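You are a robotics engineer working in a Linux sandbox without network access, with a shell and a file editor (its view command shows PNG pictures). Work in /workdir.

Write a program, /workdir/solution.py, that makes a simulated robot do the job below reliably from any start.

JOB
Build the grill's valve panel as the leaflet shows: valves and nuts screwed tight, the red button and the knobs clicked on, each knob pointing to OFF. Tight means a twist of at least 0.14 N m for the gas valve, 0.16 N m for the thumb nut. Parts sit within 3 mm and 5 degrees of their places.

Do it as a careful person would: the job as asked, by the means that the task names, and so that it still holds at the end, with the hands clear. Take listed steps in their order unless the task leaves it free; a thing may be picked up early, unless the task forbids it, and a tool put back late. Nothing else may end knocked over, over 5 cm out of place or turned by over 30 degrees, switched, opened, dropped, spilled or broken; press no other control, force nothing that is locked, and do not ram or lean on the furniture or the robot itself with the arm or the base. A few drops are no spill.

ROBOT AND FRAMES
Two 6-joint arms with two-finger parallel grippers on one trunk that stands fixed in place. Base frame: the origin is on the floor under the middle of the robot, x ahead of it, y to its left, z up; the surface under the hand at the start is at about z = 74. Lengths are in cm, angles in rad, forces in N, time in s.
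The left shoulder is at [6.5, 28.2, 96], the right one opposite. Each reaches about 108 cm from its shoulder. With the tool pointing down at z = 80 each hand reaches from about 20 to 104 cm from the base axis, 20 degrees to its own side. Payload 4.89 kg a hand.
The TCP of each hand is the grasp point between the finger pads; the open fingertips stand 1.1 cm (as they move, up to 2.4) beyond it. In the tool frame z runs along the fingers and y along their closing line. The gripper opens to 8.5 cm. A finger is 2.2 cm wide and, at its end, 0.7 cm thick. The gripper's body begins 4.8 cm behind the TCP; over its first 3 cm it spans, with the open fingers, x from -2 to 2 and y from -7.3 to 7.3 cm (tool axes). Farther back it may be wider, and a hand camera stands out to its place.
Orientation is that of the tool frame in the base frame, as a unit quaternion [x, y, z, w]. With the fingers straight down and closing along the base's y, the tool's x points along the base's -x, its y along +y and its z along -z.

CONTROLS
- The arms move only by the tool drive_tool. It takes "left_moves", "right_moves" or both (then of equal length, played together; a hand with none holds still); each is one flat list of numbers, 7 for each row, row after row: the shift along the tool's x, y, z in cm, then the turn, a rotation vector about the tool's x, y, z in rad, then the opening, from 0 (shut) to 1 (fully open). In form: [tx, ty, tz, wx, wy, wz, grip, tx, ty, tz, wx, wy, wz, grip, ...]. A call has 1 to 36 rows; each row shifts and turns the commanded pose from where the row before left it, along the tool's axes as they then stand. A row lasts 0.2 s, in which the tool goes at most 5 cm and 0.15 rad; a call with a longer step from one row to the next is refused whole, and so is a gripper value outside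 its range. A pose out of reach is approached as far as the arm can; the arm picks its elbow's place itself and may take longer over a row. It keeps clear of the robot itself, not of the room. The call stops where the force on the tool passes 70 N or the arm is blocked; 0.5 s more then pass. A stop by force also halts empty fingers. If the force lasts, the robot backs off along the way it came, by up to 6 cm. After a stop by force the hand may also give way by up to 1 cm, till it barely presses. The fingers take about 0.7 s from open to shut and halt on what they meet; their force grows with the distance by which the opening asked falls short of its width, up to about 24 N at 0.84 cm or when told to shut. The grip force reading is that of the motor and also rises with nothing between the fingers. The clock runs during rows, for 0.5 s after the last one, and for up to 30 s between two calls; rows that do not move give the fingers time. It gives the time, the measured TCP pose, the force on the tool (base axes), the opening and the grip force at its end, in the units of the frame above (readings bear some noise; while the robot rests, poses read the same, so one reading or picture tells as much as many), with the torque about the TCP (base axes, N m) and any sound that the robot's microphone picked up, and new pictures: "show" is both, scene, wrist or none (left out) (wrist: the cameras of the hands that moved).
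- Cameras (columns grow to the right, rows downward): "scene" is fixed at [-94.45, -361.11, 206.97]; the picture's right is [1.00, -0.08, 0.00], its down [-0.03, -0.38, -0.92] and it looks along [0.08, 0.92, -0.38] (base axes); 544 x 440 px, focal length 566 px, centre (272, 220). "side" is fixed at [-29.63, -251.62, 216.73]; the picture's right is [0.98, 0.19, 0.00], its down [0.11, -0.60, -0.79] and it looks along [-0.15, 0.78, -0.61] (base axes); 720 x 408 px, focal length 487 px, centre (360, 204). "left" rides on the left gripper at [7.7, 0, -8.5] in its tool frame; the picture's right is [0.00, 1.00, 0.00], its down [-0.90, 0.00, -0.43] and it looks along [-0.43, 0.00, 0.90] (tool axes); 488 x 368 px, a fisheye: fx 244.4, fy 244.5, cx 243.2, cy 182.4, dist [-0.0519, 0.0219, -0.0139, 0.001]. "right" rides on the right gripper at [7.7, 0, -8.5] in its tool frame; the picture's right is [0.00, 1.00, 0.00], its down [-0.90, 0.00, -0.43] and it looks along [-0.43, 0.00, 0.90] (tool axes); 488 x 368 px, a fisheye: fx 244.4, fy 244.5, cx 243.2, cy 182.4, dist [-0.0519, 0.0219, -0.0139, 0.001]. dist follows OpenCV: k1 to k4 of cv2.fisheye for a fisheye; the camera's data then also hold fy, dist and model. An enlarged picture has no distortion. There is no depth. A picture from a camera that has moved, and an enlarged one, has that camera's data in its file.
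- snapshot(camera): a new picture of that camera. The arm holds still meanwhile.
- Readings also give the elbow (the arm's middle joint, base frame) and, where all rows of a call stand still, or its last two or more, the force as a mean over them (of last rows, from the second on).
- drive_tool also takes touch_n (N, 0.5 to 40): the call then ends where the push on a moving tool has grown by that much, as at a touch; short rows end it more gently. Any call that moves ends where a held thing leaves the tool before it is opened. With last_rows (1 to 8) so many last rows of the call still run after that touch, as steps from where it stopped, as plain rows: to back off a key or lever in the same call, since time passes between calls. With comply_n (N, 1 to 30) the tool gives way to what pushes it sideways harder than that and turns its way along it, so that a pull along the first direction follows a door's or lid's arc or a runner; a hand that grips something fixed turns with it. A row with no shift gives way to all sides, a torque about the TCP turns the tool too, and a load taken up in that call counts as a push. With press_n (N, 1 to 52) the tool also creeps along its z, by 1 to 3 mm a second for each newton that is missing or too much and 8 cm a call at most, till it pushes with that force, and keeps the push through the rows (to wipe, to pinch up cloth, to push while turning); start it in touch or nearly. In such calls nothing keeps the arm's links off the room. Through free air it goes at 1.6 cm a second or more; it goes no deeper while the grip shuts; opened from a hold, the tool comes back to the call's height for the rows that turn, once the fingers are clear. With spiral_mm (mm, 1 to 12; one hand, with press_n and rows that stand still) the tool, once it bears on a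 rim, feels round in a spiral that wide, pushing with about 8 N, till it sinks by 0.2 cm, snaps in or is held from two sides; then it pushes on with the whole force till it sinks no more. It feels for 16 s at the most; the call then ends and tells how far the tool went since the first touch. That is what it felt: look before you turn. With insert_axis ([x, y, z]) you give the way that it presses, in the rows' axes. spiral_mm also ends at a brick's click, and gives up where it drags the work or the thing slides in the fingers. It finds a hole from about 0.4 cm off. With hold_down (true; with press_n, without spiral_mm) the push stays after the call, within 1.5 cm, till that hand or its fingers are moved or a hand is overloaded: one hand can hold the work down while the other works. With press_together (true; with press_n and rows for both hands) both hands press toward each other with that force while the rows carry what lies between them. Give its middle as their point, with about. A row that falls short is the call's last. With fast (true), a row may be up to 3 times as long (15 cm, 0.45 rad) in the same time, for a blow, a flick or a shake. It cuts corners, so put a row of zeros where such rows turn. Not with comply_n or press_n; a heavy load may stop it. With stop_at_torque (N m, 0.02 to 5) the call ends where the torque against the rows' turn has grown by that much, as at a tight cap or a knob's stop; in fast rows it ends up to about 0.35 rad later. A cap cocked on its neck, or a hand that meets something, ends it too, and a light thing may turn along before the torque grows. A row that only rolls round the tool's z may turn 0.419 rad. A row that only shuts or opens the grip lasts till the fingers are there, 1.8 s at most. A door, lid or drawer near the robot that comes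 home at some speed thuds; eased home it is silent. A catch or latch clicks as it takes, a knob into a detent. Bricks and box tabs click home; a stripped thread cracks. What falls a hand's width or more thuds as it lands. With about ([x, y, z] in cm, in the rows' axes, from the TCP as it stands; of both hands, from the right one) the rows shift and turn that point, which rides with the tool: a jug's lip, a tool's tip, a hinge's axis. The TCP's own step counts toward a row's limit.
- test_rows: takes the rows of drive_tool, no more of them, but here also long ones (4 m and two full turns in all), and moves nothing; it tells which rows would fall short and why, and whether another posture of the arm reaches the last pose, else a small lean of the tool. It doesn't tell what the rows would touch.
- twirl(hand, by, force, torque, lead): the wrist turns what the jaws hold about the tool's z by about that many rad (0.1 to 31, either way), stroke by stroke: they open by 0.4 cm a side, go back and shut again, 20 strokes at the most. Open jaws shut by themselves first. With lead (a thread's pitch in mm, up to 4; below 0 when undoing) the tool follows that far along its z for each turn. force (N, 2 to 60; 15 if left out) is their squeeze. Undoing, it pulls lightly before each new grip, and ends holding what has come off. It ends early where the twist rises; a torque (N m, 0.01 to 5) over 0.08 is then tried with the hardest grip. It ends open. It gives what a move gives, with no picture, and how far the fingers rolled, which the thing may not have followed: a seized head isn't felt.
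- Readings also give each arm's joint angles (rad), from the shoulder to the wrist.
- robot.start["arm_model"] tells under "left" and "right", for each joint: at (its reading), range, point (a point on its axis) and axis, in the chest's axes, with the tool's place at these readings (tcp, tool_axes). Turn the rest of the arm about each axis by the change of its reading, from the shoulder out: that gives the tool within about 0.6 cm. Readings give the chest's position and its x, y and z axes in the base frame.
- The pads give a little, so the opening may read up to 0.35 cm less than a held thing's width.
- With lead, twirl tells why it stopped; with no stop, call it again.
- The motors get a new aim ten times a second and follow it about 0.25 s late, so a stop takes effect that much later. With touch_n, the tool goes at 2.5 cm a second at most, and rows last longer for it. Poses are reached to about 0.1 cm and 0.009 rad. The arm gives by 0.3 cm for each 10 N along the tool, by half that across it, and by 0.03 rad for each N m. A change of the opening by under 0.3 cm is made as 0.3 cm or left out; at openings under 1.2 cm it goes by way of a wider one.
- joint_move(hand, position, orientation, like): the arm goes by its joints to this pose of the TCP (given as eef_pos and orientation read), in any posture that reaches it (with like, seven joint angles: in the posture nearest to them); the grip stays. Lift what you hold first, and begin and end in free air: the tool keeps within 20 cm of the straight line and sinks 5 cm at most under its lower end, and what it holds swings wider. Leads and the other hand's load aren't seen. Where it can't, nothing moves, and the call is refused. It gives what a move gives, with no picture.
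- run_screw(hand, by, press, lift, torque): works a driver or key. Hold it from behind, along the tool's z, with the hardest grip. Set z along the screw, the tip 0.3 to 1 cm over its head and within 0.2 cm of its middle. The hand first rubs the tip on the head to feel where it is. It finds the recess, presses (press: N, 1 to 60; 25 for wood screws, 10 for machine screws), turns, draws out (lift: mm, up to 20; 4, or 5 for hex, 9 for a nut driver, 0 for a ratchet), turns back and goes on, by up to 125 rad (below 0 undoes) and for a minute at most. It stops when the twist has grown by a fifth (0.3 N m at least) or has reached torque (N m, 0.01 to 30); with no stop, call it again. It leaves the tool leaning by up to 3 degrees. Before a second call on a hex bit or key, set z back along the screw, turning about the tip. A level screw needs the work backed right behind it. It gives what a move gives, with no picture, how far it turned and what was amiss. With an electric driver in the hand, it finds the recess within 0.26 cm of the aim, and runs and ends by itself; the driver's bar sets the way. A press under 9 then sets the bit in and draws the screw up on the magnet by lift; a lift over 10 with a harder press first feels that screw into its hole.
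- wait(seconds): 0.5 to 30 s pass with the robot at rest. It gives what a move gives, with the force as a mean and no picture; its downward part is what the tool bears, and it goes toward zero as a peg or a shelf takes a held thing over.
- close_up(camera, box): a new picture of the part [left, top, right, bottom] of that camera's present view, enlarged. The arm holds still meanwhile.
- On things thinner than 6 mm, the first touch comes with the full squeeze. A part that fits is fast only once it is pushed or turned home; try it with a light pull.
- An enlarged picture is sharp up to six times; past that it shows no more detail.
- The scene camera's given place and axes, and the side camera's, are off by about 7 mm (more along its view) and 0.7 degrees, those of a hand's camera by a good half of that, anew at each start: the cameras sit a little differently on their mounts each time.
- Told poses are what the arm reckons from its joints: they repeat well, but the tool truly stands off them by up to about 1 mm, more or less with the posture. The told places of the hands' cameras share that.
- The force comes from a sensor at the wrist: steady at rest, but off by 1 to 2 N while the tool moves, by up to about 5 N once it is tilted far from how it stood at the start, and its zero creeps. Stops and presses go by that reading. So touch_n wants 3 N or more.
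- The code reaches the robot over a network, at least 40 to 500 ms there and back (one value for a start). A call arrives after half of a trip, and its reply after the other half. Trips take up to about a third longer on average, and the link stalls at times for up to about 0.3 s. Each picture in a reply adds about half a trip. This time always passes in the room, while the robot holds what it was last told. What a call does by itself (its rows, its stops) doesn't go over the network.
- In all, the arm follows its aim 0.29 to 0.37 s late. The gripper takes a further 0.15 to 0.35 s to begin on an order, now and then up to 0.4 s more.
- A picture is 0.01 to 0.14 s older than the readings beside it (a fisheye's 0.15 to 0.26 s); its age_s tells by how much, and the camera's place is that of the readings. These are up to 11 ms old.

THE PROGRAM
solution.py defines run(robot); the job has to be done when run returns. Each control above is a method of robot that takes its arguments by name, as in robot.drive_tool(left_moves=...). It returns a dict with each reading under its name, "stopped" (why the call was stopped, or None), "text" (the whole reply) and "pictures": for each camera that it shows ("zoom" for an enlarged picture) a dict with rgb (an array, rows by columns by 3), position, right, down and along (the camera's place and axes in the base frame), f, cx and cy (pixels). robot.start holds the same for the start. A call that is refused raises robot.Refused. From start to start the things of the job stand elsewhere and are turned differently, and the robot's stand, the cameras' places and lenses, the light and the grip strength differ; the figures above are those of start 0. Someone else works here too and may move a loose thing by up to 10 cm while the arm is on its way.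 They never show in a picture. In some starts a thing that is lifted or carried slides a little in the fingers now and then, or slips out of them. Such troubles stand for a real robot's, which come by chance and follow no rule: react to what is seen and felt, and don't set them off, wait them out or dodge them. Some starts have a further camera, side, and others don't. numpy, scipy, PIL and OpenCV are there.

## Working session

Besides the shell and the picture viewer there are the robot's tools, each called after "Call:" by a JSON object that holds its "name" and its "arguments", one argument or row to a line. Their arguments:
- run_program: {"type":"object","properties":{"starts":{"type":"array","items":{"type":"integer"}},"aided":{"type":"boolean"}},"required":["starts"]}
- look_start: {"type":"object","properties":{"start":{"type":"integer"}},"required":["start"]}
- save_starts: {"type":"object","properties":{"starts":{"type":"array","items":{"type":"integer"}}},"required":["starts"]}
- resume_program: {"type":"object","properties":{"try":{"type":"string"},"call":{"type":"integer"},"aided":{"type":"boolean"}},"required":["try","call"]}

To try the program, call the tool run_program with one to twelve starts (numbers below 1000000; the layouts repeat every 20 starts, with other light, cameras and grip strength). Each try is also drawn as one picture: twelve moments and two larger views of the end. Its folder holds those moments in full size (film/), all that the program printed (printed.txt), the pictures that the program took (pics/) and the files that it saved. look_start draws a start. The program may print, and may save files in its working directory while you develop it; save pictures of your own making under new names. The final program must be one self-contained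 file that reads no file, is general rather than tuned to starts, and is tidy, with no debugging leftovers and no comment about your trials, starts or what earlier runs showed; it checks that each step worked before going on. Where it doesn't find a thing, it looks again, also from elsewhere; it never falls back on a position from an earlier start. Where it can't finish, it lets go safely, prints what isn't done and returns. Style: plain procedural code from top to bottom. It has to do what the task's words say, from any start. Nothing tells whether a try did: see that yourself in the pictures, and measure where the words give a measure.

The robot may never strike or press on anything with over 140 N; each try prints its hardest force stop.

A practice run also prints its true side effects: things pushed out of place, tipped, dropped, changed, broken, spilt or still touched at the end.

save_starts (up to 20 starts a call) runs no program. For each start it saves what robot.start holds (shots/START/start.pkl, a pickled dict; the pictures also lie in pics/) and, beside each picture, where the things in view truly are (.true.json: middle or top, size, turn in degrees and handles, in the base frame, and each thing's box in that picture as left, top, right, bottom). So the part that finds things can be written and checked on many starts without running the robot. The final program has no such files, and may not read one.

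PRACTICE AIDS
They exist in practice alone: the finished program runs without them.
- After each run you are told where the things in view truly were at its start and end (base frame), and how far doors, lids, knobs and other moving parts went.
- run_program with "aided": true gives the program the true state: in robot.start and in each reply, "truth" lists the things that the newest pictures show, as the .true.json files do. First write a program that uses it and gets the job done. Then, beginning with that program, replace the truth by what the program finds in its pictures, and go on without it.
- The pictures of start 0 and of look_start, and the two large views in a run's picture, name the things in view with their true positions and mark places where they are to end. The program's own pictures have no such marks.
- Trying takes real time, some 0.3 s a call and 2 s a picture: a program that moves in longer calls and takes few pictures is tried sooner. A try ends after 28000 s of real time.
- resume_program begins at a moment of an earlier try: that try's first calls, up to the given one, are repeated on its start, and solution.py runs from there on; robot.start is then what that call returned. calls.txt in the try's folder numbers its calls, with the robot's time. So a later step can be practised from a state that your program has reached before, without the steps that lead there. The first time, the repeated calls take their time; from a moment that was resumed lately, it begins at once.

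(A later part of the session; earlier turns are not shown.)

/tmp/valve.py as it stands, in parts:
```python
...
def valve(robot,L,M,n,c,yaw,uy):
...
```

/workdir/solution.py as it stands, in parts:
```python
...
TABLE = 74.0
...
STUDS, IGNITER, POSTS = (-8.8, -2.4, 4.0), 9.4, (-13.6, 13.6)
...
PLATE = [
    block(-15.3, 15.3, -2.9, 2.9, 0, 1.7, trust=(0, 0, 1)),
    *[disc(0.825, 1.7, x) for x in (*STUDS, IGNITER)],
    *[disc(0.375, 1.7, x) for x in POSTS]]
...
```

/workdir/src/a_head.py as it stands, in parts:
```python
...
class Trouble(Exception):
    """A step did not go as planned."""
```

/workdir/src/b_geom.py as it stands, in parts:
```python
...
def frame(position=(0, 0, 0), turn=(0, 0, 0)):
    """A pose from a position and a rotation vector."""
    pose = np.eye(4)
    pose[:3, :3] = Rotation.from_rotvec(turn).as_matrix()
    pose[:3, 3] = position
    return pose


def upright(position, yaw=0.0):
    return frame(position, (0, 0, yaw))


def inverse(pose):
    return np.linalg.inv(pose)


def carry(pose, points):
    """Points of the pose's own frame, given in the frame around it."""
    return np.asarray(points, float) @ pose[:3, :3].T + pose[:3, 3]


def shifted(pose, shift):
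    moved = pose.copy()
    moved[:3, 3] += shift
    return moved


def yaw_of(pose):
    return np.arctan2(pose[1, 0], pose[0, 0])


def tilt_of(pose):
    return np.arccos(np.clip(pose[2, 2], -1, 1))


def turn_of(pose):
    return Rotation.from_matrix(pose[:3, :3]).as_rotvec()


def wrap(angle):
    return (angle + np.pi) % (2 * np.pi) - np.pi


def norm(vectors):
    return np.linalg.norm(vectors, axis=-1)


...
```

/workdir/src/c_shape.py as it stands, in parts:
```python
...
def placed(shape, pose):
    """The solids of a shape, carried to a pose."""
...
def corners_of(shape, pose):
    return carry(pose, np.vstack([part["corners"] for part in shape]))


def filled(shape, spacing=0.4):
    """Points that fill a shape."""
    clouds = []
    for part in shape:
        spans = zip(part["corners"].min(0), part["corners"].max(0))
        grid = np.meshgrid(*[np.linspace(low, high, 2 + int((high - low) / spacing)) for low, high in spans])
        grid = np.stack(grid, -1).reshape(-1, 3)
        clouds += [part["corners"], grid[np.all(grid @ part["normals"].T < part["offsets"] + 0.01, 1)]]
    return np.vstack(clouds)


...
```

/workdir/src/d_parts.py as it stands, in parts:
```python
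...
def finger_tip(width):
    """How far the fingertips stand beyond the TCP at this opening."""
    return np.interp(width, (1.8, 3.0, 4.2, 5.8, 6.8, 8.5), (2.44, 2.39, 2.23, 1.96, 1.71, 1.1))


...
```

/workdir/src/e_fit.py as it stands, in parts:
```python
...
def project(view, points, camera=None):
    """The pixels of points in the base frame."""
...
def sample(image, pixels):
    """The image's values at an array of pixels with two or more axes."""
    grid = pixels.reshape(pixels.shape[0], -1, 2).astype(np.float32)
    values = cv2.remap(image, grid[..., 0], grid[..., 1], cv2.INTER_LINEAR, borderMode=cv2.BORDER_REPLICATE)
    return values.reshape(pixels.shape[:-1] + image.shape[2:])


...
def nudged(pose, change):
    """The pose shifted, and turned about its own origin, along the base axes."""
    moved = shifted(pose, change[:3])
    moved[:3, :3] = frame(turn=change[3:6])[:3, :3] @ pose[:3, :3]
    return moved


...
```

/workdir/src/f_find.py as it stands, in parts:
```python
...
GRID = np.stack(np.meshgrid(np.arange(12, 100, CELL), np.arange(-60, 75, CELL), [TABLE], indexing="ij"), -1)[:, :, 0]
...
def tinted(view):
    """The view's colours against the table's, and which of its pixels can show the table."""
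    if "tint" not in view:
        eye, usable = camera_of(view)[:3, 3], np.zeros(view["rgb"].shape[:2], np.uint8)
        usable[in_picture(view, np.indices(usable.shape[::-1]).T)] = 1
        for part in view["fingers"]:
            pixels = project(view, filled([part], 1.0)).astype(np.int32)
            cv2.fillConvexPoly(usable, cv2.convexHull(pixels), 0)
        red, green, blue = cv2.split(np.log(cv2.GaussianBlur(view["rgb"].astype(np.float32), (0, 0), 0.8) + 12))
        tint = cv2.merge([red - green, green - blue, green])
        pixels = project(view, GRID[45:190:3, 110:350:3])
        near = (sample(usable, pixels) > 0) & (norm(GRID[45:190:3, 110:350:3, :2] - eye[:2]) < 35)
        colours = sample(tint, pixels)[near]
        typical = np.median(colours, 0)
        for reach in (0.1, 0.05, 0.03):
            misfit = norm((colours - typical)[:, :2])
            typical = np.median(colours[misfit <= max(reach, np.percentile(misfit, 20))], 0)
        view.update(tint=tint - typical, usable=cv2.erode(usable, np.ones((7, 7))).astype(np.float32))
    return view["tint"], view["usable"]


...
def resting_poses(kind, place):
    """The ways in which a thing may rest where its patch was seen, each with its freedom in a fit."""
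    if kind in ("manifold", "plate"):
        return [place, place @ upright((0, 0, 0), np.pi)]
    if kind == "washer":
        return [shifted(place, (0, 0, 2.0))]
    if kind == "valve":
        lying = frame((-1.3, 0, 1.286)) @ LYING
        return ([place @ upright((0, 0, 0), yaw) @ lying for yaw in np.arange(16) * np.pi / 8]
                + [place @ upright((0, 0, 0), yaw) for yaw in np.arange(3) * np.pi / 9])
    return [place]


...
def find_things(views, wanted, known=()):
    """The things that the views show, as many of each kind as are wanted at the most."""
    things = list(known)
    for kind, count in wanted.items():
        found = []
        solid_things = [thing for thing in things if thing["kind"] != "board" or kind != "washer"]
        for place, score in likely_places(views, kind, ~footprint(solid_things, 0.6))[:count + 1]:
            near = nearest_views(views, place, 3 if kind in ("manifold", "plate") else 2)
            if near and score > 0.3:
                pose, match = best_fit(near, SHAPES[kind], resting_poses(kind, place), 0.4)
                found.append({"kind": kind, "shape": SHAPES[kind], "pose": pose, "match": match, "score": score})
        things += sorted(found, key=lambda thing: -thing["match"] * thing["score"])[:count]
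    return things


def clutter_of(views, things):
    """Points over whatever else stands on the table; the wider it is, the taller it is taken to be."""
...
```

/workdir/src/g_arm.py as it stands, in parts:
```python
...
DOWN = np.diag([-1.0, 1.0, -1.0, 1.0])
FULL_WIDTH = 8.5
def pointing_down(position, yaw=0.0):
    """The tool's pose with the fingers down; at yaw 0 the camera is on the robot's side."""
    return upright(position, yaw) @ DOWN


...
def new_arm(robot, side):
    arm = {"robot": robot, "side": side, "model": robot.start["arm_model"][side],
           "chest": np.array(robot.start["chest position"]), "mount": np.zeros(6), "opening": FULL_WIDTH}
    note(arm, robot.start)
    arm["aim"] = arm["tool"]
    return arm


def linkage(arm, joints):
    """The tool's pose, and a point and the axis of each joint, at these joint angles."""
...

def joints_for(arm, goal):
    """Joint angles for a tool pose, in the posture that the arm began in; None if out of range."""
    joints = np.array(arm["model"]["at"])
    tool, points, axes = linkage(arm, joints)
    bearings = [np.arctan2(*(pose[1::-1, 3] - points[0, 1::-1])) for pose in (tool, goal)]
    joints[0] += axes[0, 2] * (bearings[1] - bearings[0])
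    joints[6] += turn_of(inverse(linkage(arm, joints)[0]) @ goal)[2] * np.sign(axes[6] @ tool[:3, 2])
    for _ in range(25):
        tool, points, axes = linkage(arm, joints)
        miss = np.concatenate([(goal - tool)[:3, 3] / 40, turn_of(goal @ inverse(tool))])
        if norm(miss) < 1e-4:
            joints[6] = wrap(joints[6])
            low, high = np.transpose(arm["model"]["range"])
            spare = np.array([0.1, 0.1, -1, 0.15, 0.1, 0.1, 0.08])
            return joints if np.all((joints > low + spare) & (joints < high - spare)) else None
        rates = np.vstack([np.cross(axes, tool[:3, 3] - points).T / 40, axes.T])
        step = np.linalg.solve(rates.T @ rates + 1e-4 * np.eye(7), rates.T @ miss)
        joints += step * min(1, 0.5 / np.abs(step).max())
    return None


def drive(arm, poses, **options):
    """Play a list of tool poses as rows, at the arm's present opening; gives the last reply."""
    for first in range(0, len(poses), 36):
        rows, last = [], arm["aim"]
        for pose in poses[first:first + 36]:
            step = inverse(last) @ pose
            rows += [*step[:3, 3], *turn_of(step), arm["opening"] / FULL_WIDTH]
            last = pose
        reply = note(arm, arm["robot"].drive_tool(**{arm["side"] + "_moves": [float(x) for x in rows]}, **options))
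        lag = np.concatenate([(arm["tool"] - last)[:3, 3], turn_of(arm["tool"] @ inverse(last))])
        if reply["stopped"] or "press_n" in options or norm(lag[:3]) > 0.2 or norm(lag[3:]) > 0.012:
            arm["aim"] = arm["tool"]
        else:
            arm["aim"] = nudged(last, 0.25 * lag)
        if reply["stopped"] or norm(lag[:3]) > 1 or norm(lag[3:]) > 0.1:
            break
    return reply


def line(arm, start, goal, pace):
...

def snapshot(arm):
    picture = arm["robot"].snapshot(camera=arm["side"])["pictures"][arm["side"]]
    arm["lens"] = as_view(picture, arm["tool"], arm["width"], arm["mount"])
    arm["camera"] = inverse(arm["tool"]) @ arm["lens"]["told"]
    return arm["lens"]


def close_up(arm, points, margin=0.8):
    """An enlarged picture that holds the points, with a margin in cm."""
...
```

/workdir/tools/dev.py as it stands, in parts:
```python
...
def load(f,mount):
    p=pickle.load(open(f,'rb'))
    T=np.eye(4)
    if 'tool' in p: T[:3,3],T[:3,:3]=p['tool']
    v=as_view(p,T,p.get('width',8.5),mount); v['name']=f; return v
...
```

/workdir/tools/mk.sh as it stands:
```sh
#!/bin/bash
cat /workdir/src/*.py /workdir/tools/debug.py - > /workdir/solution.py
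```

View /workdir/view/a.png

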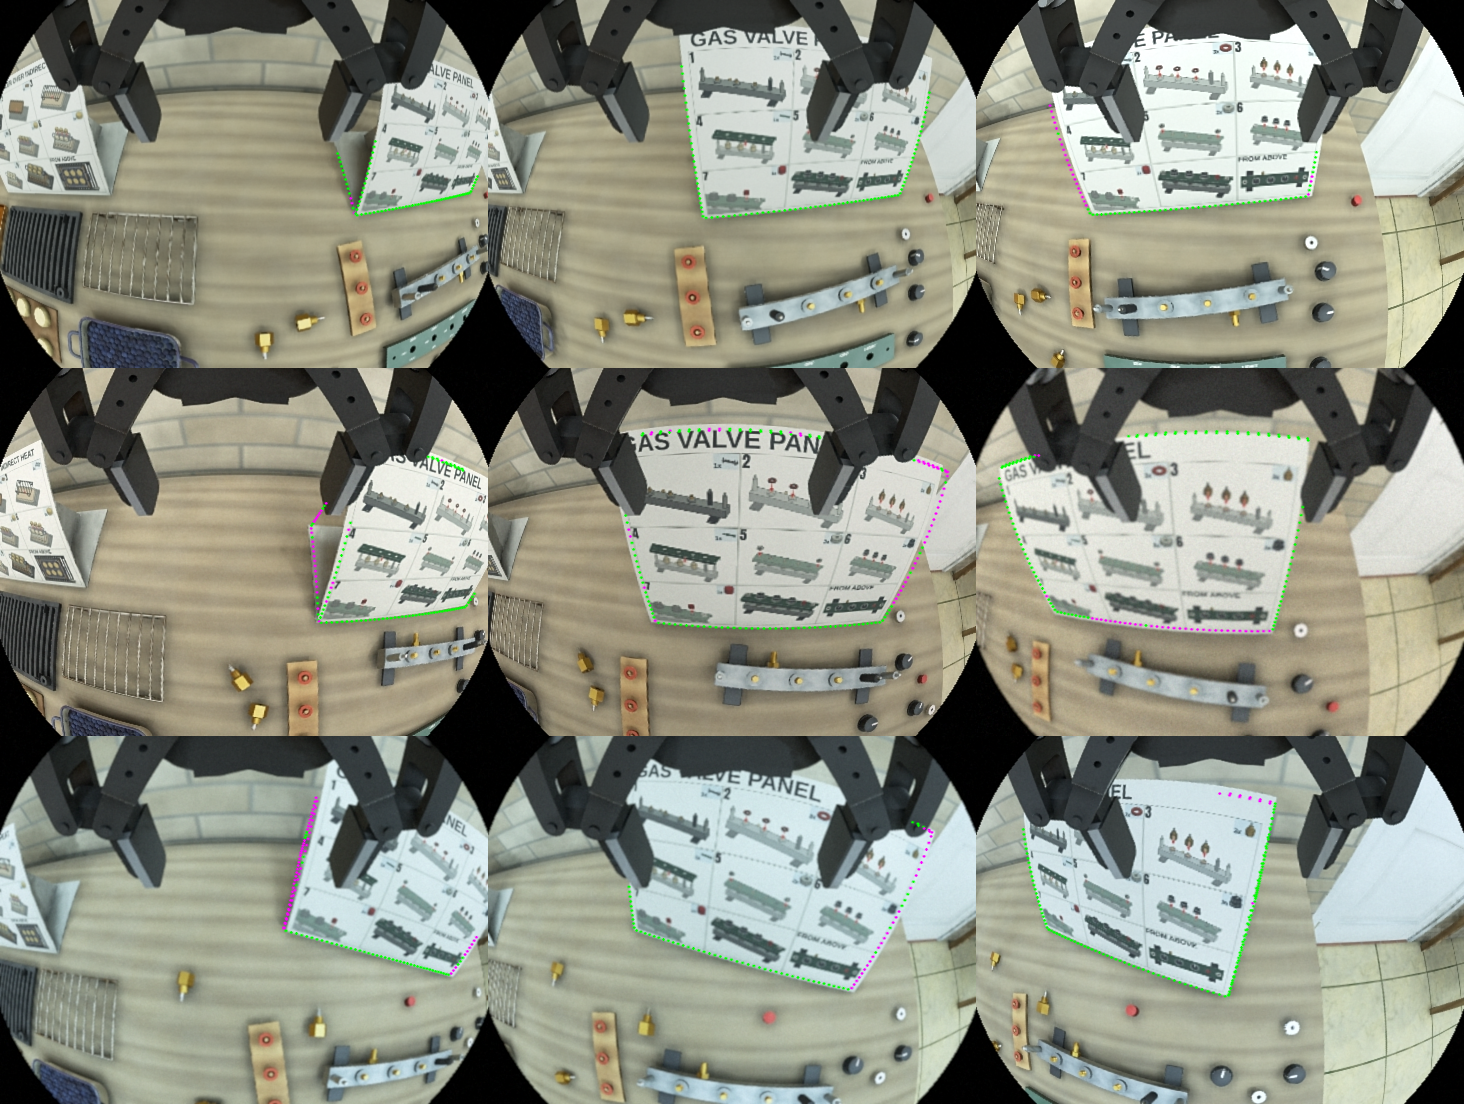

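```bash
cd /workdir && python3 - <<'EOF'
s=open('src/c_shape.py').read()
s=s.replace('''def filled(shape, spacing=0.4):''','''def filled(shape):''')
s=s.replace('''        spans = zip(part["corners"].min(0), part["corners"].max(0))
        grid = np.meshgrid(*[np.linspace(low, high, 2 + int((high - low) / spacing)) for low, high in spans])
''','''        spans = zip(part["corners"].min(0), part["corners"].max(0))
        grid = np.meshgrid(*[np.linspace(low, high, min(40, 2 + int((high - low) / 0.4))) for low, high in spans])
''')
open('src/c_shape.py','w').write(s)
s=open('src/f_find.py').read()
s=s.replace('filled([part], 1.0)','filled([part])')
s=s.replace('where its patch was seen, each with its freedom in a fit.','where its patch was seen.')
s=s.replace('3 if kind in ("manifold", "plate") else 2','2')
open('src/f_find.py','w').write(s)
s=open('src/g_arm.py').read()
a=s.index('def joints_for'); b=s.index('def drive')
s=s[:a]+'''def joints_for(arm, goal):
    """Joint angles for a tool pose, in the posture that the arm began in; None if it is too far."""
    joints = np.array(arm["model"]["at"])
    tool, points, axes = linkage(arm, joints)
    bearings = [np.arctan2(*(pose[1::-1, 3] - points[0, 1::-1])) for pose in (tool, goal)]
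    joints[0] += axes[0, 2] * (bearings[1] - bearings[0])
    joints[6] += turn_of(inverse(linkage(arm, joints)[0]) @ goal)[2] * np.sign(axes[6] @ tool[:3, 2])
    for _ in range(25):
        tool, points, axes = linkage(arm, joints)
        miss = np.concatenate([(goal - tool)[:3, 3] / 40, turn_of(goal @ inverse(tool))])
        if norm(miss) < 1e-4:
            joints[6] = wrap(joints[6])
            return joints
        rates = np.vstack([np.cross(axes, tool[:3, 3] - points).T / 40, axes.T])
        step = np.linalg.solve(rates.T @ rates + 1e-4 * np.eye(7), rates.T @ miss)
        joints += step * min(1, 0.5 / np.abs(step).max())
    return None


def reaches(arm, tool):
    """Whether the joints allow this pose with something to spare, and with the wrist well off the table."""
    joints = joints_for(arm, tool)
    if joints is None:
        return False
    low, high = np.transpose(arm["model"]["range"])
    spare = np.array([0.1, 0.1, -1, 0.15, 0.1, 0.1, 0.15])
    return np.all((joints > low + spare) & (joints < high - spare)) and linkage(arm, joints)[1][4, 2] > TABLE + 14


def rows_for(arm, poses):
    steps = [inverse(before) @ pose for before, pose in zip([arm["aim"], *poses], poses)]
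    rows = [[*step[:3, 3], *turn_of(step), arm["opening"] / FULL_WIDTH] for step in steps]
    return {arm["side"] + "_moves": np.ravel(rows).tolist()}


def offset(pose, goal):
    """The shift and the turn, along the base axes, from the pose to the goal."""
    return np.concatenate([(goal - pose)[:3, 3], turn_of(goal @ inverse(pose))])


def drive(arm, poses, **options):
    """Play a list of tool poses as rows, at the arm's present opening; gives the last reply."""
    for first in range(0, len(poses), 36):
        batch = poses[first:first + 36]
        reply = note(arm, arm["robot"].drive_tool(**rows_for(arm, batch), **options))
        lag = offset(batch[-1], arm["tool"])
        if reply["stopped"] or "press_n" in options or norm(lag[:3]) > 0.2 or norm(lag[3:]) > 0.012:
            arm["aim"] = arm["tool"]
        else:
            arm["aim"] = nudged(batch[-1], 0.25 * lag)
        if reply["stopped"] or norm(lag[:3]) > 1 or norm(lag[3:]) > 0.1:
            break
    return reply


def line(arm, start, goal, pace):
    """Poses along a straight line, pace cm apart at most; the wrist turns the way that its joints allow."""
    way = offset(start, goal)
    ends = [joints_for(arm, pose) if norm(way[:2]) > 5 or norm(way[3:]) > 0.3 else None for pose in (start, goal)]
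    by_joints = ends[0] is not None and ends[1] is not None
    sweep = norm(way[3:]) + (np.sum(np.abs(ends[1] - ends[0])[[0, 5, 6]]) if by_joints else 0)
    fine = []
    for share in np.linspace(0, 1, 4 + int(norm(way[:3]) / pace * 4 + sweep / 0.03))[1:-1]:
        pose = nudged(start, share * way)
        if by_joints:
            pose[:3, :3] = linkage(arm, ends[0] + share * (ends[1] - ends[0]))[0][:3, :3]
        fine.append(pose)
    poses = [start]
    for pose, following in zip(fine, [*fine[1:], goal]):
        step = offset(poses[-1], following)
        if norm(step[:3]) > pace or norm(step[3:]) > 0.14:
            poses.append(pose)
    return [*poses[1:], goal]


def route(arm, goals, pace):
    poses = [arm["aim"]]
    for goal in goals:
        poses += line(arm, poses[-1], goal, pace)
    return poses[1:]


def move(arm, *goals, pace=4.0, rest=1):
    """Go through the goals in straight lines and rest some rows at the last."""
    reply = drive(arm, route(arm, goals, pace) + [goals[-1]] * rest)
    miss = offset(arm["tool"], goals[-1])
    if reply["stopped"] or norm(miss[:3]) > 0.6 or norm(miss[3:]) > 0.06:
        raise Trouble(f"the {arm['side']} hand stopped short: {reply['stopped'] or 'out of reach'}")


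def feel(arm, goal, force, pace):
    """Go toward the goal till the tool meets something; gives how far above the goal it ended."""
    drive(arm, route(arm, [goal], pace), touch_n=force)
    return (arm["tool"] - goal)[2, 3]


def set_fingers(arm, width):
    arm["opening"] = min(width, FULL_WIDTH)
    drive(arm, [arm["aim"]] * 3)


def settle(arm, goal):
    """Go to the goal and trim the tool's place till it reads within a few tenths of a millimetre."""
    move(arm, goal, pace=1.5)
    for _ in range(4):
        miss = offset(arm["tool"], goal)
        if norm(miss[:2]) < 0.035 and abs(miss[2]) < 0.08 and norm(miss[3:]) < 0.004:
            return
        drive(arm, [nudged(arm["aim"], 0.8 * miss)])


'''+s[s.index('def snapshot'):]
s=s.replace('''"mount": np.zeros(6), "opening": FULL_WIDTH}''','''"mount": np.zeros(6), "opening": FULL_WIDTH,
           "outward": 1 if side == "left" else -1, "load": None}''')
open('src/g_arm.py','w').write(s.rstrip()+'\n\n\n')
EOF
cat > src/h_room.py <<'EOF'
# ---------------------------------------------------------------------------
# Room for the hand
# ---------------------------------------------------------------------------

HIGH = TABLE + 32
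AMPLE = 1.5


def hand_balls(width):
    """Balls (x, y, z, radius) that fill the hand, in the tool frame."""
    tip = finger_tip(width)
    finger = ((0.38, 0.4, 0.42, 0.7), (0.38, 0.4, 0.42, 0), (0.62, 1.2, 0.65, 0.5),
              (0.7, 2.2, 0.72, 0.45), (0.78, 3.3, 0.8, 0.5), (2.0, 5.0, 1.35, 0.6))
    balls = [(i * x, k * (width / 2 + y), tip - back, radius)
             for y, back, radius, x in finger for i in (-1, 1) for k in (-1, 1)]
    palm = [(0, y, -6.8, 2.1) for y in (-5.2, -2.6, 0, 2.6, 5.2)]
    body = [(0, 0, -10.5, 3.9), (0, 0, -14, 3.9), (0, 0, -18, 4.2), (0, 0, -24.2, 6)]
    cable = [(-4.3, 0, -9.2, 1.4), (-4.3, 0, -11.2, 1.4)]
    camera = [(8.2, -0.8, -9.8, 2.1), (8.2, 0.8, -9.8, 2.1), (5.2, 0, -11.5, 1.8)]
    return np.array(balls + palm + body + cable + camera)


def obstacles(bench, without=None):
    clouds = [carry(thing["pose"], filled(thing["shape"])) for thing in bench["things"] if thing is not without]
    return cKDTree(np.vstack([*clouds, bench["clutter"]]))


def clearance(room, pose, balls):
    return np.min(room.query(carry(pose, balls[:, :3]), distance_upper_bound=10)[0] - balls[:, 3])


def roomiest(arm, room, tools, width):
    """Of the tool poses within reach, the one that leaves the hand most room, and that room."""
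    balls = hand_balls(width)
    gaps = np.array([min(clearance(room, tool, balls), AMPLE) for tool in tools])
    for k in np.argsort([0.1 * norm(turn_of(tool @ DOWN)) for tool in tools] - gaps):
        if reaches(arm, tools[k]) and reaches(arm, shifted(tools[k], (0, 0, 8))):
            return tools[k], gaps[k]
    return None, -np.inf


def raised(pose, height):
    return shifted(pose, (0, 0, max(0, height - pose[2, 3])))


def travel(bench, arm, goal):
    """Go up, across and down to the goal, as high as it takes to clear everything."""
    room, balls = obstacles(bench, arm["load"]), hand_balls(max(arm["width"], arm["opening"]))
    if arm["load"]:
        corners = corners_of(arm["load"]["shape"], arm["hold"])[::4]
        balls = np.vstack([balls, np.pad(corners, ((0, 0), (0, 1)))])
    for height in np.arange(TABLE + 9, HIGH + 4, 3):
        stops = [raised(arm["aim"], height), raised(goal, height)]
        if all(clearance(room, pose, balls) > 2 for pose in [stops[0], *line(arm, *stops, 2)]):
            break
    move(arm, *stops, goal, rest=2)


def park(arm):
    spot = pointing_down((40, 54 * arm["outward"], HIGH + 2))
    if norm(offset(arm["tool"], spot)) > 1:
        move(arm, raised(arm["aim"], HIGH), spot)


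def call_on(bench, arm):
    """Clear the way for this arm."""
    for other in bench["arms"]:
        if other is not arm:
            park(other)


EOF
cat > src/i_look.py <<'EOF'
# ---------------------------------------------------------------------------
# Looking at the table and at single things
# ---------------------------------------------------------------------------

GOOD_MATCH = 0.55
LEVEL = (0.5, 0.5, 0.1, 0, 0, 0.1)


def first(bench, kind):
    return next((thing for thing in bench["things"] if thing["kind"] == kind), None)


def survey(bench):
    """Photograph the table from above with both hands and note what lies where."""
    views = []
    for arm in bench["arms"]:
        call_on(bench, arm)
        arm["opening"] = FULL_WIDTH
        for x, y in ((63, 36), (63, 10), (41, 10), (41, 36)):
            move(arm, raised(arm["aim"], HIGH), pointing_down((x, y * arm["outward"], HIGH)), rest=2)
            views.append(snapshot(arm))
    bench["things"] = find_things(views, bench["wanted"])
    bench["clutter"] = clutter_of(views, bench["things"])
    return views


def half_views(arm, pose, top):
    """Enlarged pictures of the two halves of the plate or the manifold."""
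    return [close_up(arm, carry(pose, [(x, y, top) for x in (0, end) for y in (-2.9, 2.9)])) for end in (-15, 15)]


def calibrate(bench, arm):
    """Find how the camera sits on the hand, from views of the plate with the hand turned and tilted."""
    plate, views = first(bench, "plate"), []
    call_on(bench, arm)
    for yaw, lean in ((0, 0), (-1.5, 0), (1.5, 0), (0, -0.5)):
        travel(bench, arm, upright(plate["pose"][:3, 3], yaw) @ frame(turn=(0, lean, 0)) @ pointing_down((0, 0, 14)))
        views += half_views(arm, plate["pose"], 1.7)
        arm["mount"][:] = 0
        pose, match = fit(views, PLATE, plate["pose"], (1, 1, 0.15, 0, 0, 0.1), 0.7,
                          mount_freedom=(0.4, 0.4, 0.4, 0.01, 0.01, 0.01))
    plate["pose"] = pose
    return views, match


def pointer_found(view, pose):
    """The knob's pose, turned so that its pointer lies on the bright mark."""
    yaws = np.arange(0, 2 * np.pi, 0.04)
    marks = [carry(pose @ upright((0, 0, 0), yaw), [(0, y, 2.38) for y in (0.5, 0.7, 0.9, 1.1)]) for yaw in yaws]
    brightness = sample(view["tone"], project(view, np.array(marks))).sum((1, 2))
    smooth = sum(np.roll(brightness, k) for k in range(-4, 5))
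    return pose @ upright((0, 0, 0), yaws[smooth.argmax()])


def measure(arm, thing):
    """Correct a thing's pose from an enlarged picture."""
    kind, shape, pose = thing["kind"], thing["shape"], thing["pose"]
    if kind in ("plate", "manifold"):
        views = half_views(arm, pose, 1.7 if kind == "plate" else 6.5)
    else:
        views = [close_up(arm, corners_of(shape, pose), 1.5)]
    pose, match = fit(views, shape, pose, LEVEL, 0.5)
    if kind == "knob":
        pose, match = fit(views, shape, pointer_found(views[0], pose), LEVEL, 0.08)
    if match < GOOD_MATCH:
        raise Trouble(f"the {kind} is not where it was")
    thing["pose"] = pose


EOF
cat > src/j_hand.py <<'EOF'
# ---------------------------------------------------------------------------
# Taking things up and setting them down
# ---------------------------------------------------------------------------

# Held from above: the width between the fingers, and the height of their tips on the part.
GRIPS = {"washer": (2.28, -0.2), "valve": (2.57, 0.7), "plate": (5.8, 0.3),
         "nut": (2.38, 0.35), "knob": (2.98, 0.7), "button": (1.89, 0.4)}
LEEWAY = 1.4


def holds_from_above(kind):
    """Tool poses, in the part's frame, that hold an upright part."""
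    width, tips = GRIPS[kind]
    yaws = {"plate": [0, np.pi], "valve": np.pi / 6 + np.arange(6) * np.pi / 3}.get(kind, np.arange(24) * np.pi / 12)
    return [pointing_down((0, 0, tips + finger_tip(width)), yaw) for yaw in yaws]


def leaning_hold(pose):
    """The tool pose, in a lying valve's frame, from which it can be stood up with the hand off the table."""
    up = carry(inverse(pose), pose[:3, 3] + (0, 0, 1))
    return upright((0, 0, 1.55), np.arctan2(up[1], up[0])) @ frame(turn=(0, 1.0, 0)) @ pointing_down((0, 0, 1.9))


def plan_hold(bench, thing, holds, width, places=None, arms=None):
    """The arm and the tool pose with the most room to take the thing; the hold has to reach one of the places too."""
    room, plans = obstacles(bench, thing), []
    spots = [thing["pose"], *(places or [])[:1]]
    for arm in arms or bench["arms"]:
        usable = [hold for hold in holds if places is None or any(reaches(arm, place @ hold) for place in places)]
        tool, gap = roomiest(arm, room, [thing["pose"] @ hold for hold in usable], width + LEEWAY)
        stretch = max(norm(spot[:2, 3] - arm["model"]["point"][0][:2]) for spot in spots)
        plans.append((gap - 0.01 * stretch, arm, tool, gap))
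    return max(plans, key=lambda plan: plan[0])[1:]


def take(bench, thing, holds, width, places=None):
    """Look closely at the thing, grip it and lift it; gives the arm that holds it."""
    kind = thing["kind"]
    arm, tool, gap = plan_hold(bench, thing, holds, width, places)
    if tool is None:
        raise Trouble(f"the {kind} is out of reach")
    call_on(bench, arm)
    arm["opening"] = FULL_WIDTH if kind == "plate" else width + 3
    travel(bench, arm, shifted(tool, (0, 0, 10 if kind == "plate" else 6.5)))
    measure(arm, thing)
    arm, tool, gap = plan_hold(bench, thing, holds, width, places, [arm])
    if tool is None:
        raise Trouble(f"the {kind} is out of reach")
    arm["opening"] = width + LEEWAY
    move(arm, raised(tool, arm["aim"][2, 3]), rest=2)
    settle(arm, shifted(tool, (0, 0, 3)))
    if feel(arm, tool, 6, 0.5) > 0.25:
        raise Trouble(f"the fingers met something on their way to the {kind}")
    set_fingers(arm, 0)
    if abs(arm["width"] - width) > 0.35:
        raise Trouble(f"the fingers did not get the {kind}")
    arm["load"], arm["hold"] = thing, inverse(arm["tool"]) @ thing["pose"]
    move(arm, shifted(arm["aim"], (0, 0, 3)), pace=1.5)
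    return arm


def let_go(arm, rise=4.0):
    """Open the fingers and draw them up; gives the thing that they held, at the pose where it was left."""
    thing, arm["load"] = arm["load"], None
    thing["pose"] = arm["tool"] @ arm["hold"]
    set_fingers(arm, arm["width"] + 1.1)
    move(arm, shifted(arm["aim"], (0, 0, rise)), pace=2, rest=2)
    return thing


def measure_hold(arm, view):
    """Correct how the load sits in the hand."""
    thing = arm["load"]
    pose, match = fit([view], thing["shape"], arm["tool"] @ arm["hold"], (0.3, 0.3, 0.1, 0.05, 0.05, 0.1), 0.25)
    if match < GOOD_MATCH:
        raise Trouble(f"the {thing['kind']} has shifted in the fingers")
    arm["hold"] = inverse(arm["tool"]) @ pose
    return pose


def free_place(bench, arm, resting, holds):
    """A pose for the load on the bare table, near the hand, with room for each of the holds."""
    thing, balls = arm["load"], hand_balls(4.6)
    room = obstacles(bench, thing)
    spots = GRID[::8, ::8].reshape(-1, 3)
    spots = spots[[cv2.pointPolygonTest(bench["area"], tuple(spot[:2]), True) > -1 for spot in spots]]
    spots = spots[room.query(spots + (0, 0, 2))[0] > 5]
    for spot in sorted(spots, key=lambda spot: norm(spot - arm["tool"][:3, 3])):
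        places = [upright(spot, yaw) @ resting for yaw in np.arange(12) * np.pi / 6]
        for place in sorted(places, key=lambda place: norm(offset(arm["tool"], place @ holds[0])[3:])):
            tools = [place @ hold for hold in holds]
            if (all(clearance(room, tool, balls) > AMPLE for tool in tools)
                    and all(reaches(arm, shifted(tool, (0, 0, rise))) for tool in tools for rise in (0, 10))):
                return place
    raise Trouble(f"there is no room to set the {thing['kind']} down")


def set_down(bench, arm, place):
    travel(bench, arm, shifted(place @ inverse(arm["hold"]), (0, 0, 2)))
    measure_hold(arm, close_up(arm, corners_of(arm["load"]["shape"], arm["tool"] @ arm["hold"])))
    tool = place @ inverse(arm["hold"])
    move(arm, shifted(tool, (0, 0, 0.8)), pace=1.5)
    feel(arm, shifted(tool, (0, 0, -0.5)), 3, 0.2)
    let_go(arm, 6)["pose"][2, 3] = place[2, 3]


def stand_up(bench, valve):
    """Stand a lying valve on its base; if the hand has no room to lean, first lay it elsewhere."""
    if plan_hold(bench, valve, [leaning_hold(valve["pose"])], 2.97)[2] < 0.8:
        over = pointing_down(carry(valve["pose"], (0, 0, 1.1)) + (0, 0, 1.6), np.arctan2(*valve["pose"][1::-1, 2]))
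        holds = [inverse(valve["pose"]) @ over @ upright((0, 0, 0), yaw) for yaw in (0, np.pi)]
        arm = take(bench, valve, holds, 2.97)
        resting = shifted(valve["pose"], (*-valve["pose"][:2, 3], -TABLE))
        set_down(bench, arm, free_place(bench, arm, resting, [inverse(arm["hold"]), leaning_hold(resting)]))
    arm = take(bench, valve, [leaning_hold(valve["pose"])], 2.97)
    set_down(bench, arm, free_place(bench, arm, np.eye(4), [inverse(arm["hold"]), holds_from_above("valve")[0]]))


EOF
cat > src/k_steps.py <<'EOF'
# ---------------------------------------------------------------------------
# Mounting the parts
# ---------------------------------------------------------------------------

# What each part goes onto, and the height of its underside once it is home.
SEATS = {"washer": (STUD, 4.5), "valve": (STUD, 4.98), "plate": (STEM, 6.3),
         "nut": (SCREW, 8.0), "knob": (STEM, 8.6), "button": (PIN, 8.4)}


def seats_for(bench, kind, x):
    """The poses that the part may have once it is home."""
    yaws = [0] if kind in ("plate", "knob") else np.arange(12) * np.pi / 6
    return [first(bench, "manifold")["pose"] @ upright((x, 0, SEATS[kind][1]), yaw) for yaw in yaws]


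def line_up(bench, arm, x):
    """Hold the load just over what it goes onto, by a picture of both; gives the tool pose that has it home."""
    thing, manifold = arm["load"], first(bench, "manifold")
    kind, tip = thing["kind"], SEATS[thing["kind"]][0]
    over = corners_of(tip, np.eye(4))[:, 2].max() - SEATS[kind][1]
    tools = [seat @ inverse(arm["hold"]) for seat in seats_for(bench, kind, x)]
    tool = roomiest(arm, obstacles(bench, thing), tools, arm["width"] + 1.1)[0]
    if tool is None:
        raise Trouble(f"the {kind}'s place is out of reach")
    travel(bench, arm, tool @ frame((-1.2, 0, -over - 2)))
    base = manifold["pose"] @ frame((x, 0, 0))
    view = close_up(arm, np.vstack([corners_of(thing["shape"], arm["tool"] @ arm["hold"]), corners_of(tip, base)]), 2)
    held = measure_hold(arm, view)
    cover = placed(thing["shape"], held)
    pose, match = fit([view], manifold["shape"], manifold["pose"], (0.5, 0.5, 0.1, 0, 0, 0.003), 0.35, cover)
    base, tip_match = fit([view], tip, pose @ frame((x, 0, 0)), (0.1, 0.1, 0, 0, 0, 0), 0.08, cover)
    if min(match, tip_match) < GOOD_MATCH - 0.1:
        raise Trouble("the manifold is not where it was")
    manifold["pose"] = pose
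    home = upright(carry(base, (0, 0, SEATS[kind][1])), yaw_of(pose if kind == "knob" else held)) @ inverse(arm["hold"])
    settle(arm, shifted(home, (0, 0, over + 0.4)))
    return home


def add_to_manifold(bench, thing):
    manifold = first(bench, "manifold")
    manifold["shape"] = manifold["shape"] + placed(thing["shape"], inverse(manifold["pose"]) @ thing["pose"])
    bench["things"] = [other for other in bench["things"] if other is not thing]
    bench["wanted"][thing["kind"]] -= 1


EOF
cat > tools/debug.py <<'EOF'

# ---- development only ----
import pickle
np.set_printoptions(precision=3,suppress=True,linewidth=170)
DBG={'n':0,'calls':0,'tag':'p'}
_print=print
def print(*a,**k): _print(*a,**k,flush=True)
def keep(view,name):
    d={k:(v.copy() if k=='mount' else v) for k,v in view.items() if k not in('tone','tint','usable')}
    pickle.dump(d,open('%s.pkl'%name,'wb')); cv2.imwrite('%s.png'%name,view['rgb'][...,::-1]); view['name']=name; return view
def ps(T): return '%s y%.1f t%.1f'%(T[:3,3].round(2),np.degrees(yaw_of(T)),np.degrees(tilt_of(T)))
def say(tag,arm,r):
    s=arm['side']
    extra=[l for l in r['text'].split('\n') if not l.startswith(('t:','left_','right_','chest','left joints','right joints','truth'))]
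    print('  ',tag,'t',r['t'],s[0],ps(arm['tool']@DOWN),'F',arm['force'].round(1),'T',arm['torque'].round(2),'w',arm['width'],*extra)
def side_view(robot,name,X,size=25):
    p=robot.start['pictures']['side']; c=np.array(X)-p['position']; d=c@p['along']
    u=p['cx']+p['f']*(c@p['right'])/d; v=p['cy']+p['f']*(c@p['down'])/d; s=p['f']*size/2/d
    r=robot.close_up(camera='side',box=[int(u-s),int(v-s),int(u+s),int(v+s)]); cv2.imwrite(name+'.png',r['pictures']['zoom']['rgb'][::-1,::-1,::-1])
_note,_as_view,_fit=note,as_view,fit
def note(arm,r):
    _note(arm,r)
    if 'aim' in arm:
        DBG['calls']+=1; say('#%d'%DBG['calls'],arm,r)
    return r
def as_view(*a):
    DBG['n']+=1; DBG['calls']+=1
    return keep(_as_view(*a),'%s%03d'%(DBG['tag'],DBG['n']))
def fit(views,shape,pose,*a,**k):
    p,q=_fit(views,shape,pose,*a,**k)
    if views[0]['dist'] is None:
        name=[n for n,s in {**SHAPES,'stud':STUD,'screw':SCREW,'pin':PIN,'stem':STEM}.items() if s is shape] or ['assembly']
        d=offset(pose,p); print('   fit',name[0],views[-1].get('name'),'%.2f'%q,ps(p),'moved',d[:3].round(2),np.degrees(d[3:]).round(1))
        views[-1].setdefault('fits',[]).append((name[0],shape,p)); pickle.dump([(n,s,p,views[-1]['mount'].copy()) for n,s,p in views[-1]['fits']],open(views[-1]['name']+'.fits','wb'))
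    return p,q
def save_state(bench,name):
    b=dict(bench); b['arms']=[{k:v for k,v in a.items() if k!='robot'} for a in bench['arms']]
    pickle.dump(b,open('state_%s.pkl'%name,'wb')); print('== state',name,'call',DBG['calls'])
def load_state(robot,path,calls):
    b=pickle.load(open(path,'rb')); DBG['calls']=calls
    for a in b['arms']: a['robot']=robot
    return b
def show_things(bench):
    for t in bench['things']: print('  ',t['kind'],ps(t['pose']),'%.2f %.2f'%(t.get('match',0),t.get('score',0)))
EOF
cat > /tmp/body.py <<'EOF'
def pick(bench,kind,x):
    thing=first(bench,kind)
    if kind=='valve' and tilt_of(thing['pose'])>0.5: stand_up(bench,thing)
    return take(bench,thing,holds_from_above(kind),GRIPS[kind][0],seats_for(bench,kind,x))
def do_washer(bench,x):
    arm=pick(bench,'washer',x); home=line_up(bench,arm,x)
    print('gap',feel(arm,shifted(home,(0,0,-.3)),3,.15)-.3)
    w=let_go(arm); w['pose'][2,3]=(home@arm['hold'])[2,3]; measure(arm,w); add_to_manifold(bench,w)
def screw(arm,lead,torque):
    drive(arm,[arm['aim']]*3,press_n=8)
    for k in range(4):
        r=note(arm,arm['robot'].twirl(hand=arm['side'],by=31,force=15,torque=torque,lead=lead)); arm['aim']=arm['tool']; arm['opening']=arm['width']
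        if r['stopped']: break
def do_valve(bench,x):
    arm=pick(bench,'valve',x); home=line_up(bench,arm,x)
    print('gap',feel(arm,home,4,.12),'hold',ps(DOWN@arm['hold']))
    screw(arm,1.5,0.2); print('gap',(arm['tool']-home)[2,3])
    v=let_go(arm); measure(arm,v); print('seat',ps(inverse(first(bench,'manifold')['pose'])@v['pose'])); add_to_manifold(bench,v)
EOF
(cat /tmp/body.py; cat <<'EOF'
def run(robot):
    bench={'arms':[new_arm(robot,'left'),new_arm(robot,'right')],'wanted':dict(manifold=1,plate=1,leaflet=1,board=1,washer=3,valve=3,button=1,knob=3,nut=2)}
    views=survey(bench)
    for arm in bench['arms'][::-1]:
        print('cal',calibrate(bench,arm)[1],arm['mount'].round(5).tolist())
    bench['things']=find_things(views,bench['wanted']); show_things(bench)
    bench['area']=cv2.convexHull(np.vstack([corners_of(t['shape'],t['pose'])[:,:2] for t in bench['things'] if t['kind']!='leaflet']).astype(np.float32))
    save_state(bench,'cal')
    for x in STUDS: do_washer(bench,x)
    save_state(bench,'washers')
    for x in STUDS: do_valve(bench,x); save_state(bench,'valve%d'%x)
EOF
) | tools/mk.sh; python3 -c "import solution"
```

```text
(no output)
```

Call:
{"name": "run_program", "arguments": {
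  "starts": [0]
}}

```text
start 0: the program ran to its end; ended at 830 s after 227 calls; force stops 0; side effects: none; picture: runs/012_start0/film.png
truly, at the start (base frame, cm): gas manifold middle [52.8, -5.6, 78.7], turned 99.0 degrees; sealing washer middle [48.2, 15.2, 76.2], turned -82.0 degrees; sealing washer middle [54.0, 16.0, 76.2], turned -82.0 degrees; sealing washer middle [59.7, 16.7, 76.2], turned -82.0 degrees; fascia plate middle [39.2, -5.2, 74.8], turned -87.0 degrees; gas valve middle [49.5, 25.0, 75.3], turned 99.0 degrees; gas valve middle [45.6, 32.5, 75.3], turned 3.0 degrees; gas valve middle [37.4, 20.7, 75.3], turned 151.0 degrees; thumb nut middle [62.5, -25.5, 74.7], turned 86.0 degrees; thumb nut middle [31.8, -6.3, 74.7], turned -76.0 degrees; control knob middle [57.3, -28.1, 75.2], turned -22.0 degrees; control knob middle [49.8, -27.2, 75.2], turned -180.0 degrees; control knob middle [39.4, -27.0, 75.2], turned 1.0 degrees; spark button middle [70.3, -37.0, 74.9], turned -9.0 degrees; leaflet middle [79.2, -5.2, 87.3], turned -85.0 degrees; peg board middle [54.0, 16.0, 75.3], turned -82.0 degrees
truly, at the end (base frame, cm): gas manifold middle [52.7, -5.6, 78.7], turned 98.0 degrees; sealing washer middle [53.0, -8.0, 78.8], turned -74.0 degrees; sealing washer middle [54.0, -14.3, 78.8], turned -133.0 degrees; sealing washer middle [52.1, -1.7, 78.8], turned -103.0 degrees; fascia plate middle [39.2, -5.2, 74.8], turned -87.0 degrees; gas valve middle [52.1, -1.7, 81.4], turned 71.0 degrees; gas valve middle [53.9, -14.4, 81.4], turned -79.0 degrees; gas valve middle [53.0, -8.0, 81.4], turned -20.0 degrees; thumb nut middle [62.5, -25.5, 74.7], turned 86.0 degrees; thumb nut middle [31.8, -6.3, 74.7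], turned -76.0 degrees; control knob middle [57.3, -28.1, 75.2], turned -22.0 degrees; control knob middle [49.8, -27.2, 75.2], turned -180.0 degrees; control knob middle [39.4, -27.0, 75.2], turned 1.0 degrees; spark button middle [70.3, -37.0, 74.9], turned -9.0 degrees; peg board middle [54.0, 16.0, 75.3], turned -82.0 degrees; leaflet middle [79.2, -5.2, 87.3], turned -85.0 degrees
 24.   80.09] y0.1 t0.5 F [ 0.6 -0.9 -0.6] T [0.14 0.08 0.02] w 4.0
   #209 t 686.7 l [50.5  23.98 80.11] y0.1 t0.4 F [ 0.6 -0.2 -1.1] T [0.05 0.07 0.02] w 4.0
   #210 t 688.1 l [50.42 24.   79.98] y-0.3 t0.4 F [ 0.4  0.2 -1. ] T [-0.01  0.03  0.02] w 4.0
   #211 t 690.6 l [50.47 23.99 77.03] y0.1 t0.3 F [ 0.7  0.4 -0.5] T [-0.04  0.09  0.04] w 4.0
   #212 t 693.0 l [50.47 23.99 77.03] y0.1 t0.4 F [ 0.3  0.1 -0.1] T [-0.03  0.08  0.03] w 2.55
   #213 t 695.0 l [50.45 24.01 79.99] y0.1 t0.3 F [ 0.4 -0.8 -1.6] T [0.13 0.03 0.02] w 2.55
   #214 t 699.3 l [53.21 -2.08 84.77] y-21.5 t0.5 F [ 0.6  0.  -1.3] T [0.01 0.07 0.03] w 2.55
   fit valve p047 0.86 [53.23 -2.02 81.63] y-111.4 t0.4 moved [ 0.05  0.05 -0.06] [0.2 0.3 0.2]
   fit assembly p047 0.80 [52.72 -5.55 73.98] y98.3 t0.0 moved [-0.04  0.01  0.02] [ 0.   0.  -0.3]
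   fit stud p047 0.84 [52.08 -1.57 73.98] y98.3 t0.0 moved [-0.06  0.02  0.  ] [ 0.  0. -0.]
   #216 t 702.0 l [51.99 -1.66 83.26] y-21.5 t0.1 F [ 0.5 -1.1 -1.1] T [0.17 0.05 0.03] w 2.55
   #217 t 703.5 l [52.   -1.65 83.35] y-21.6 t0.7 F [-0.1 -0.9 -1.6] T [ 0.13 -0.01  0.02] w 2.55
   #218 t 705.0 l [52.   -1.57 83.31] y-21.6 t0.1 F [ 0.7 -0.9 -1. ] T [0.13 0.09 0.02] w 2.55
   #219 t 706.2 l [52.07 -1.67 83.29] y-21.6 t0.7 F [ 1.  -0.3 -0.7] T [0.07 0.14 0.01] w 2.55
   #220 t 707.6 l [52.03 -1.57 83.34] y-21.6 t0.6 F [ 0.7 -0.5 -0.8] T [0.08 0.09 0.02] w 2.55
   #221 t 710.0 l [52.   -1.57 82.85] y-21.6 t0.5 F [ 0.6 -0.2 -0.8] T [0.03 0.06 0.03] w 2.55 stopped in row 7 (left hand): the force on the tool changed by as much as was asked; the commanded pose now lies on the row's line, as far along as the tool got
gap 0.7522650502679085 hold [ 0.02  0.08 -3.13] y-90.0 t0.4
   #222 t 711.8 l [52.06 -1.6  82.62] y-21.6 t0.5 F [-0.1  0.3  3.9] T [0.1  0.14 0.02] w 2.55
   #223 t 778.9 l [52.08 -1.68 82.33] y178.7 t0.6 F [ 1.5  0.1 -0.3] T [0.   0.21 0.03] w 3.91 fingers rolled: 18.5 strokes: 7
   #224 t 824.7 l [52.11 -1.64 82.21] y-18.3 t0.7 F [ 0.7 -1.  -0.7] T [0.16 0.1  0.02] w 3.91 fingers rolled: 6.301 strokes: 5 stopped: the twist at the wrist rose to the torque asked for
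gap 0.1122650502679079
   #225 t 826.8 l [52.11 -1.64 82.21] y-18.3 t0.7 F [ 0.8 -0.8 -1.1] T [0.11 0.12 0.04] w 5.04
   #226 t 828.9 l [52.13 -1.66 86.18] y-18.3 t0.7 F [ 0.4 -1.5 -0.3] T [0.23 0.04 0.01] w 5.04
   fit valve p048 0.81 [52.05 -1.58 78.93] y-108.8 t0.7 moved [-0.06  0.   -0.15] [-0.   0.  -0.5]
seat [4.03 0.08 4.94] y152.9 t0.7
== state valve4 call 227
```

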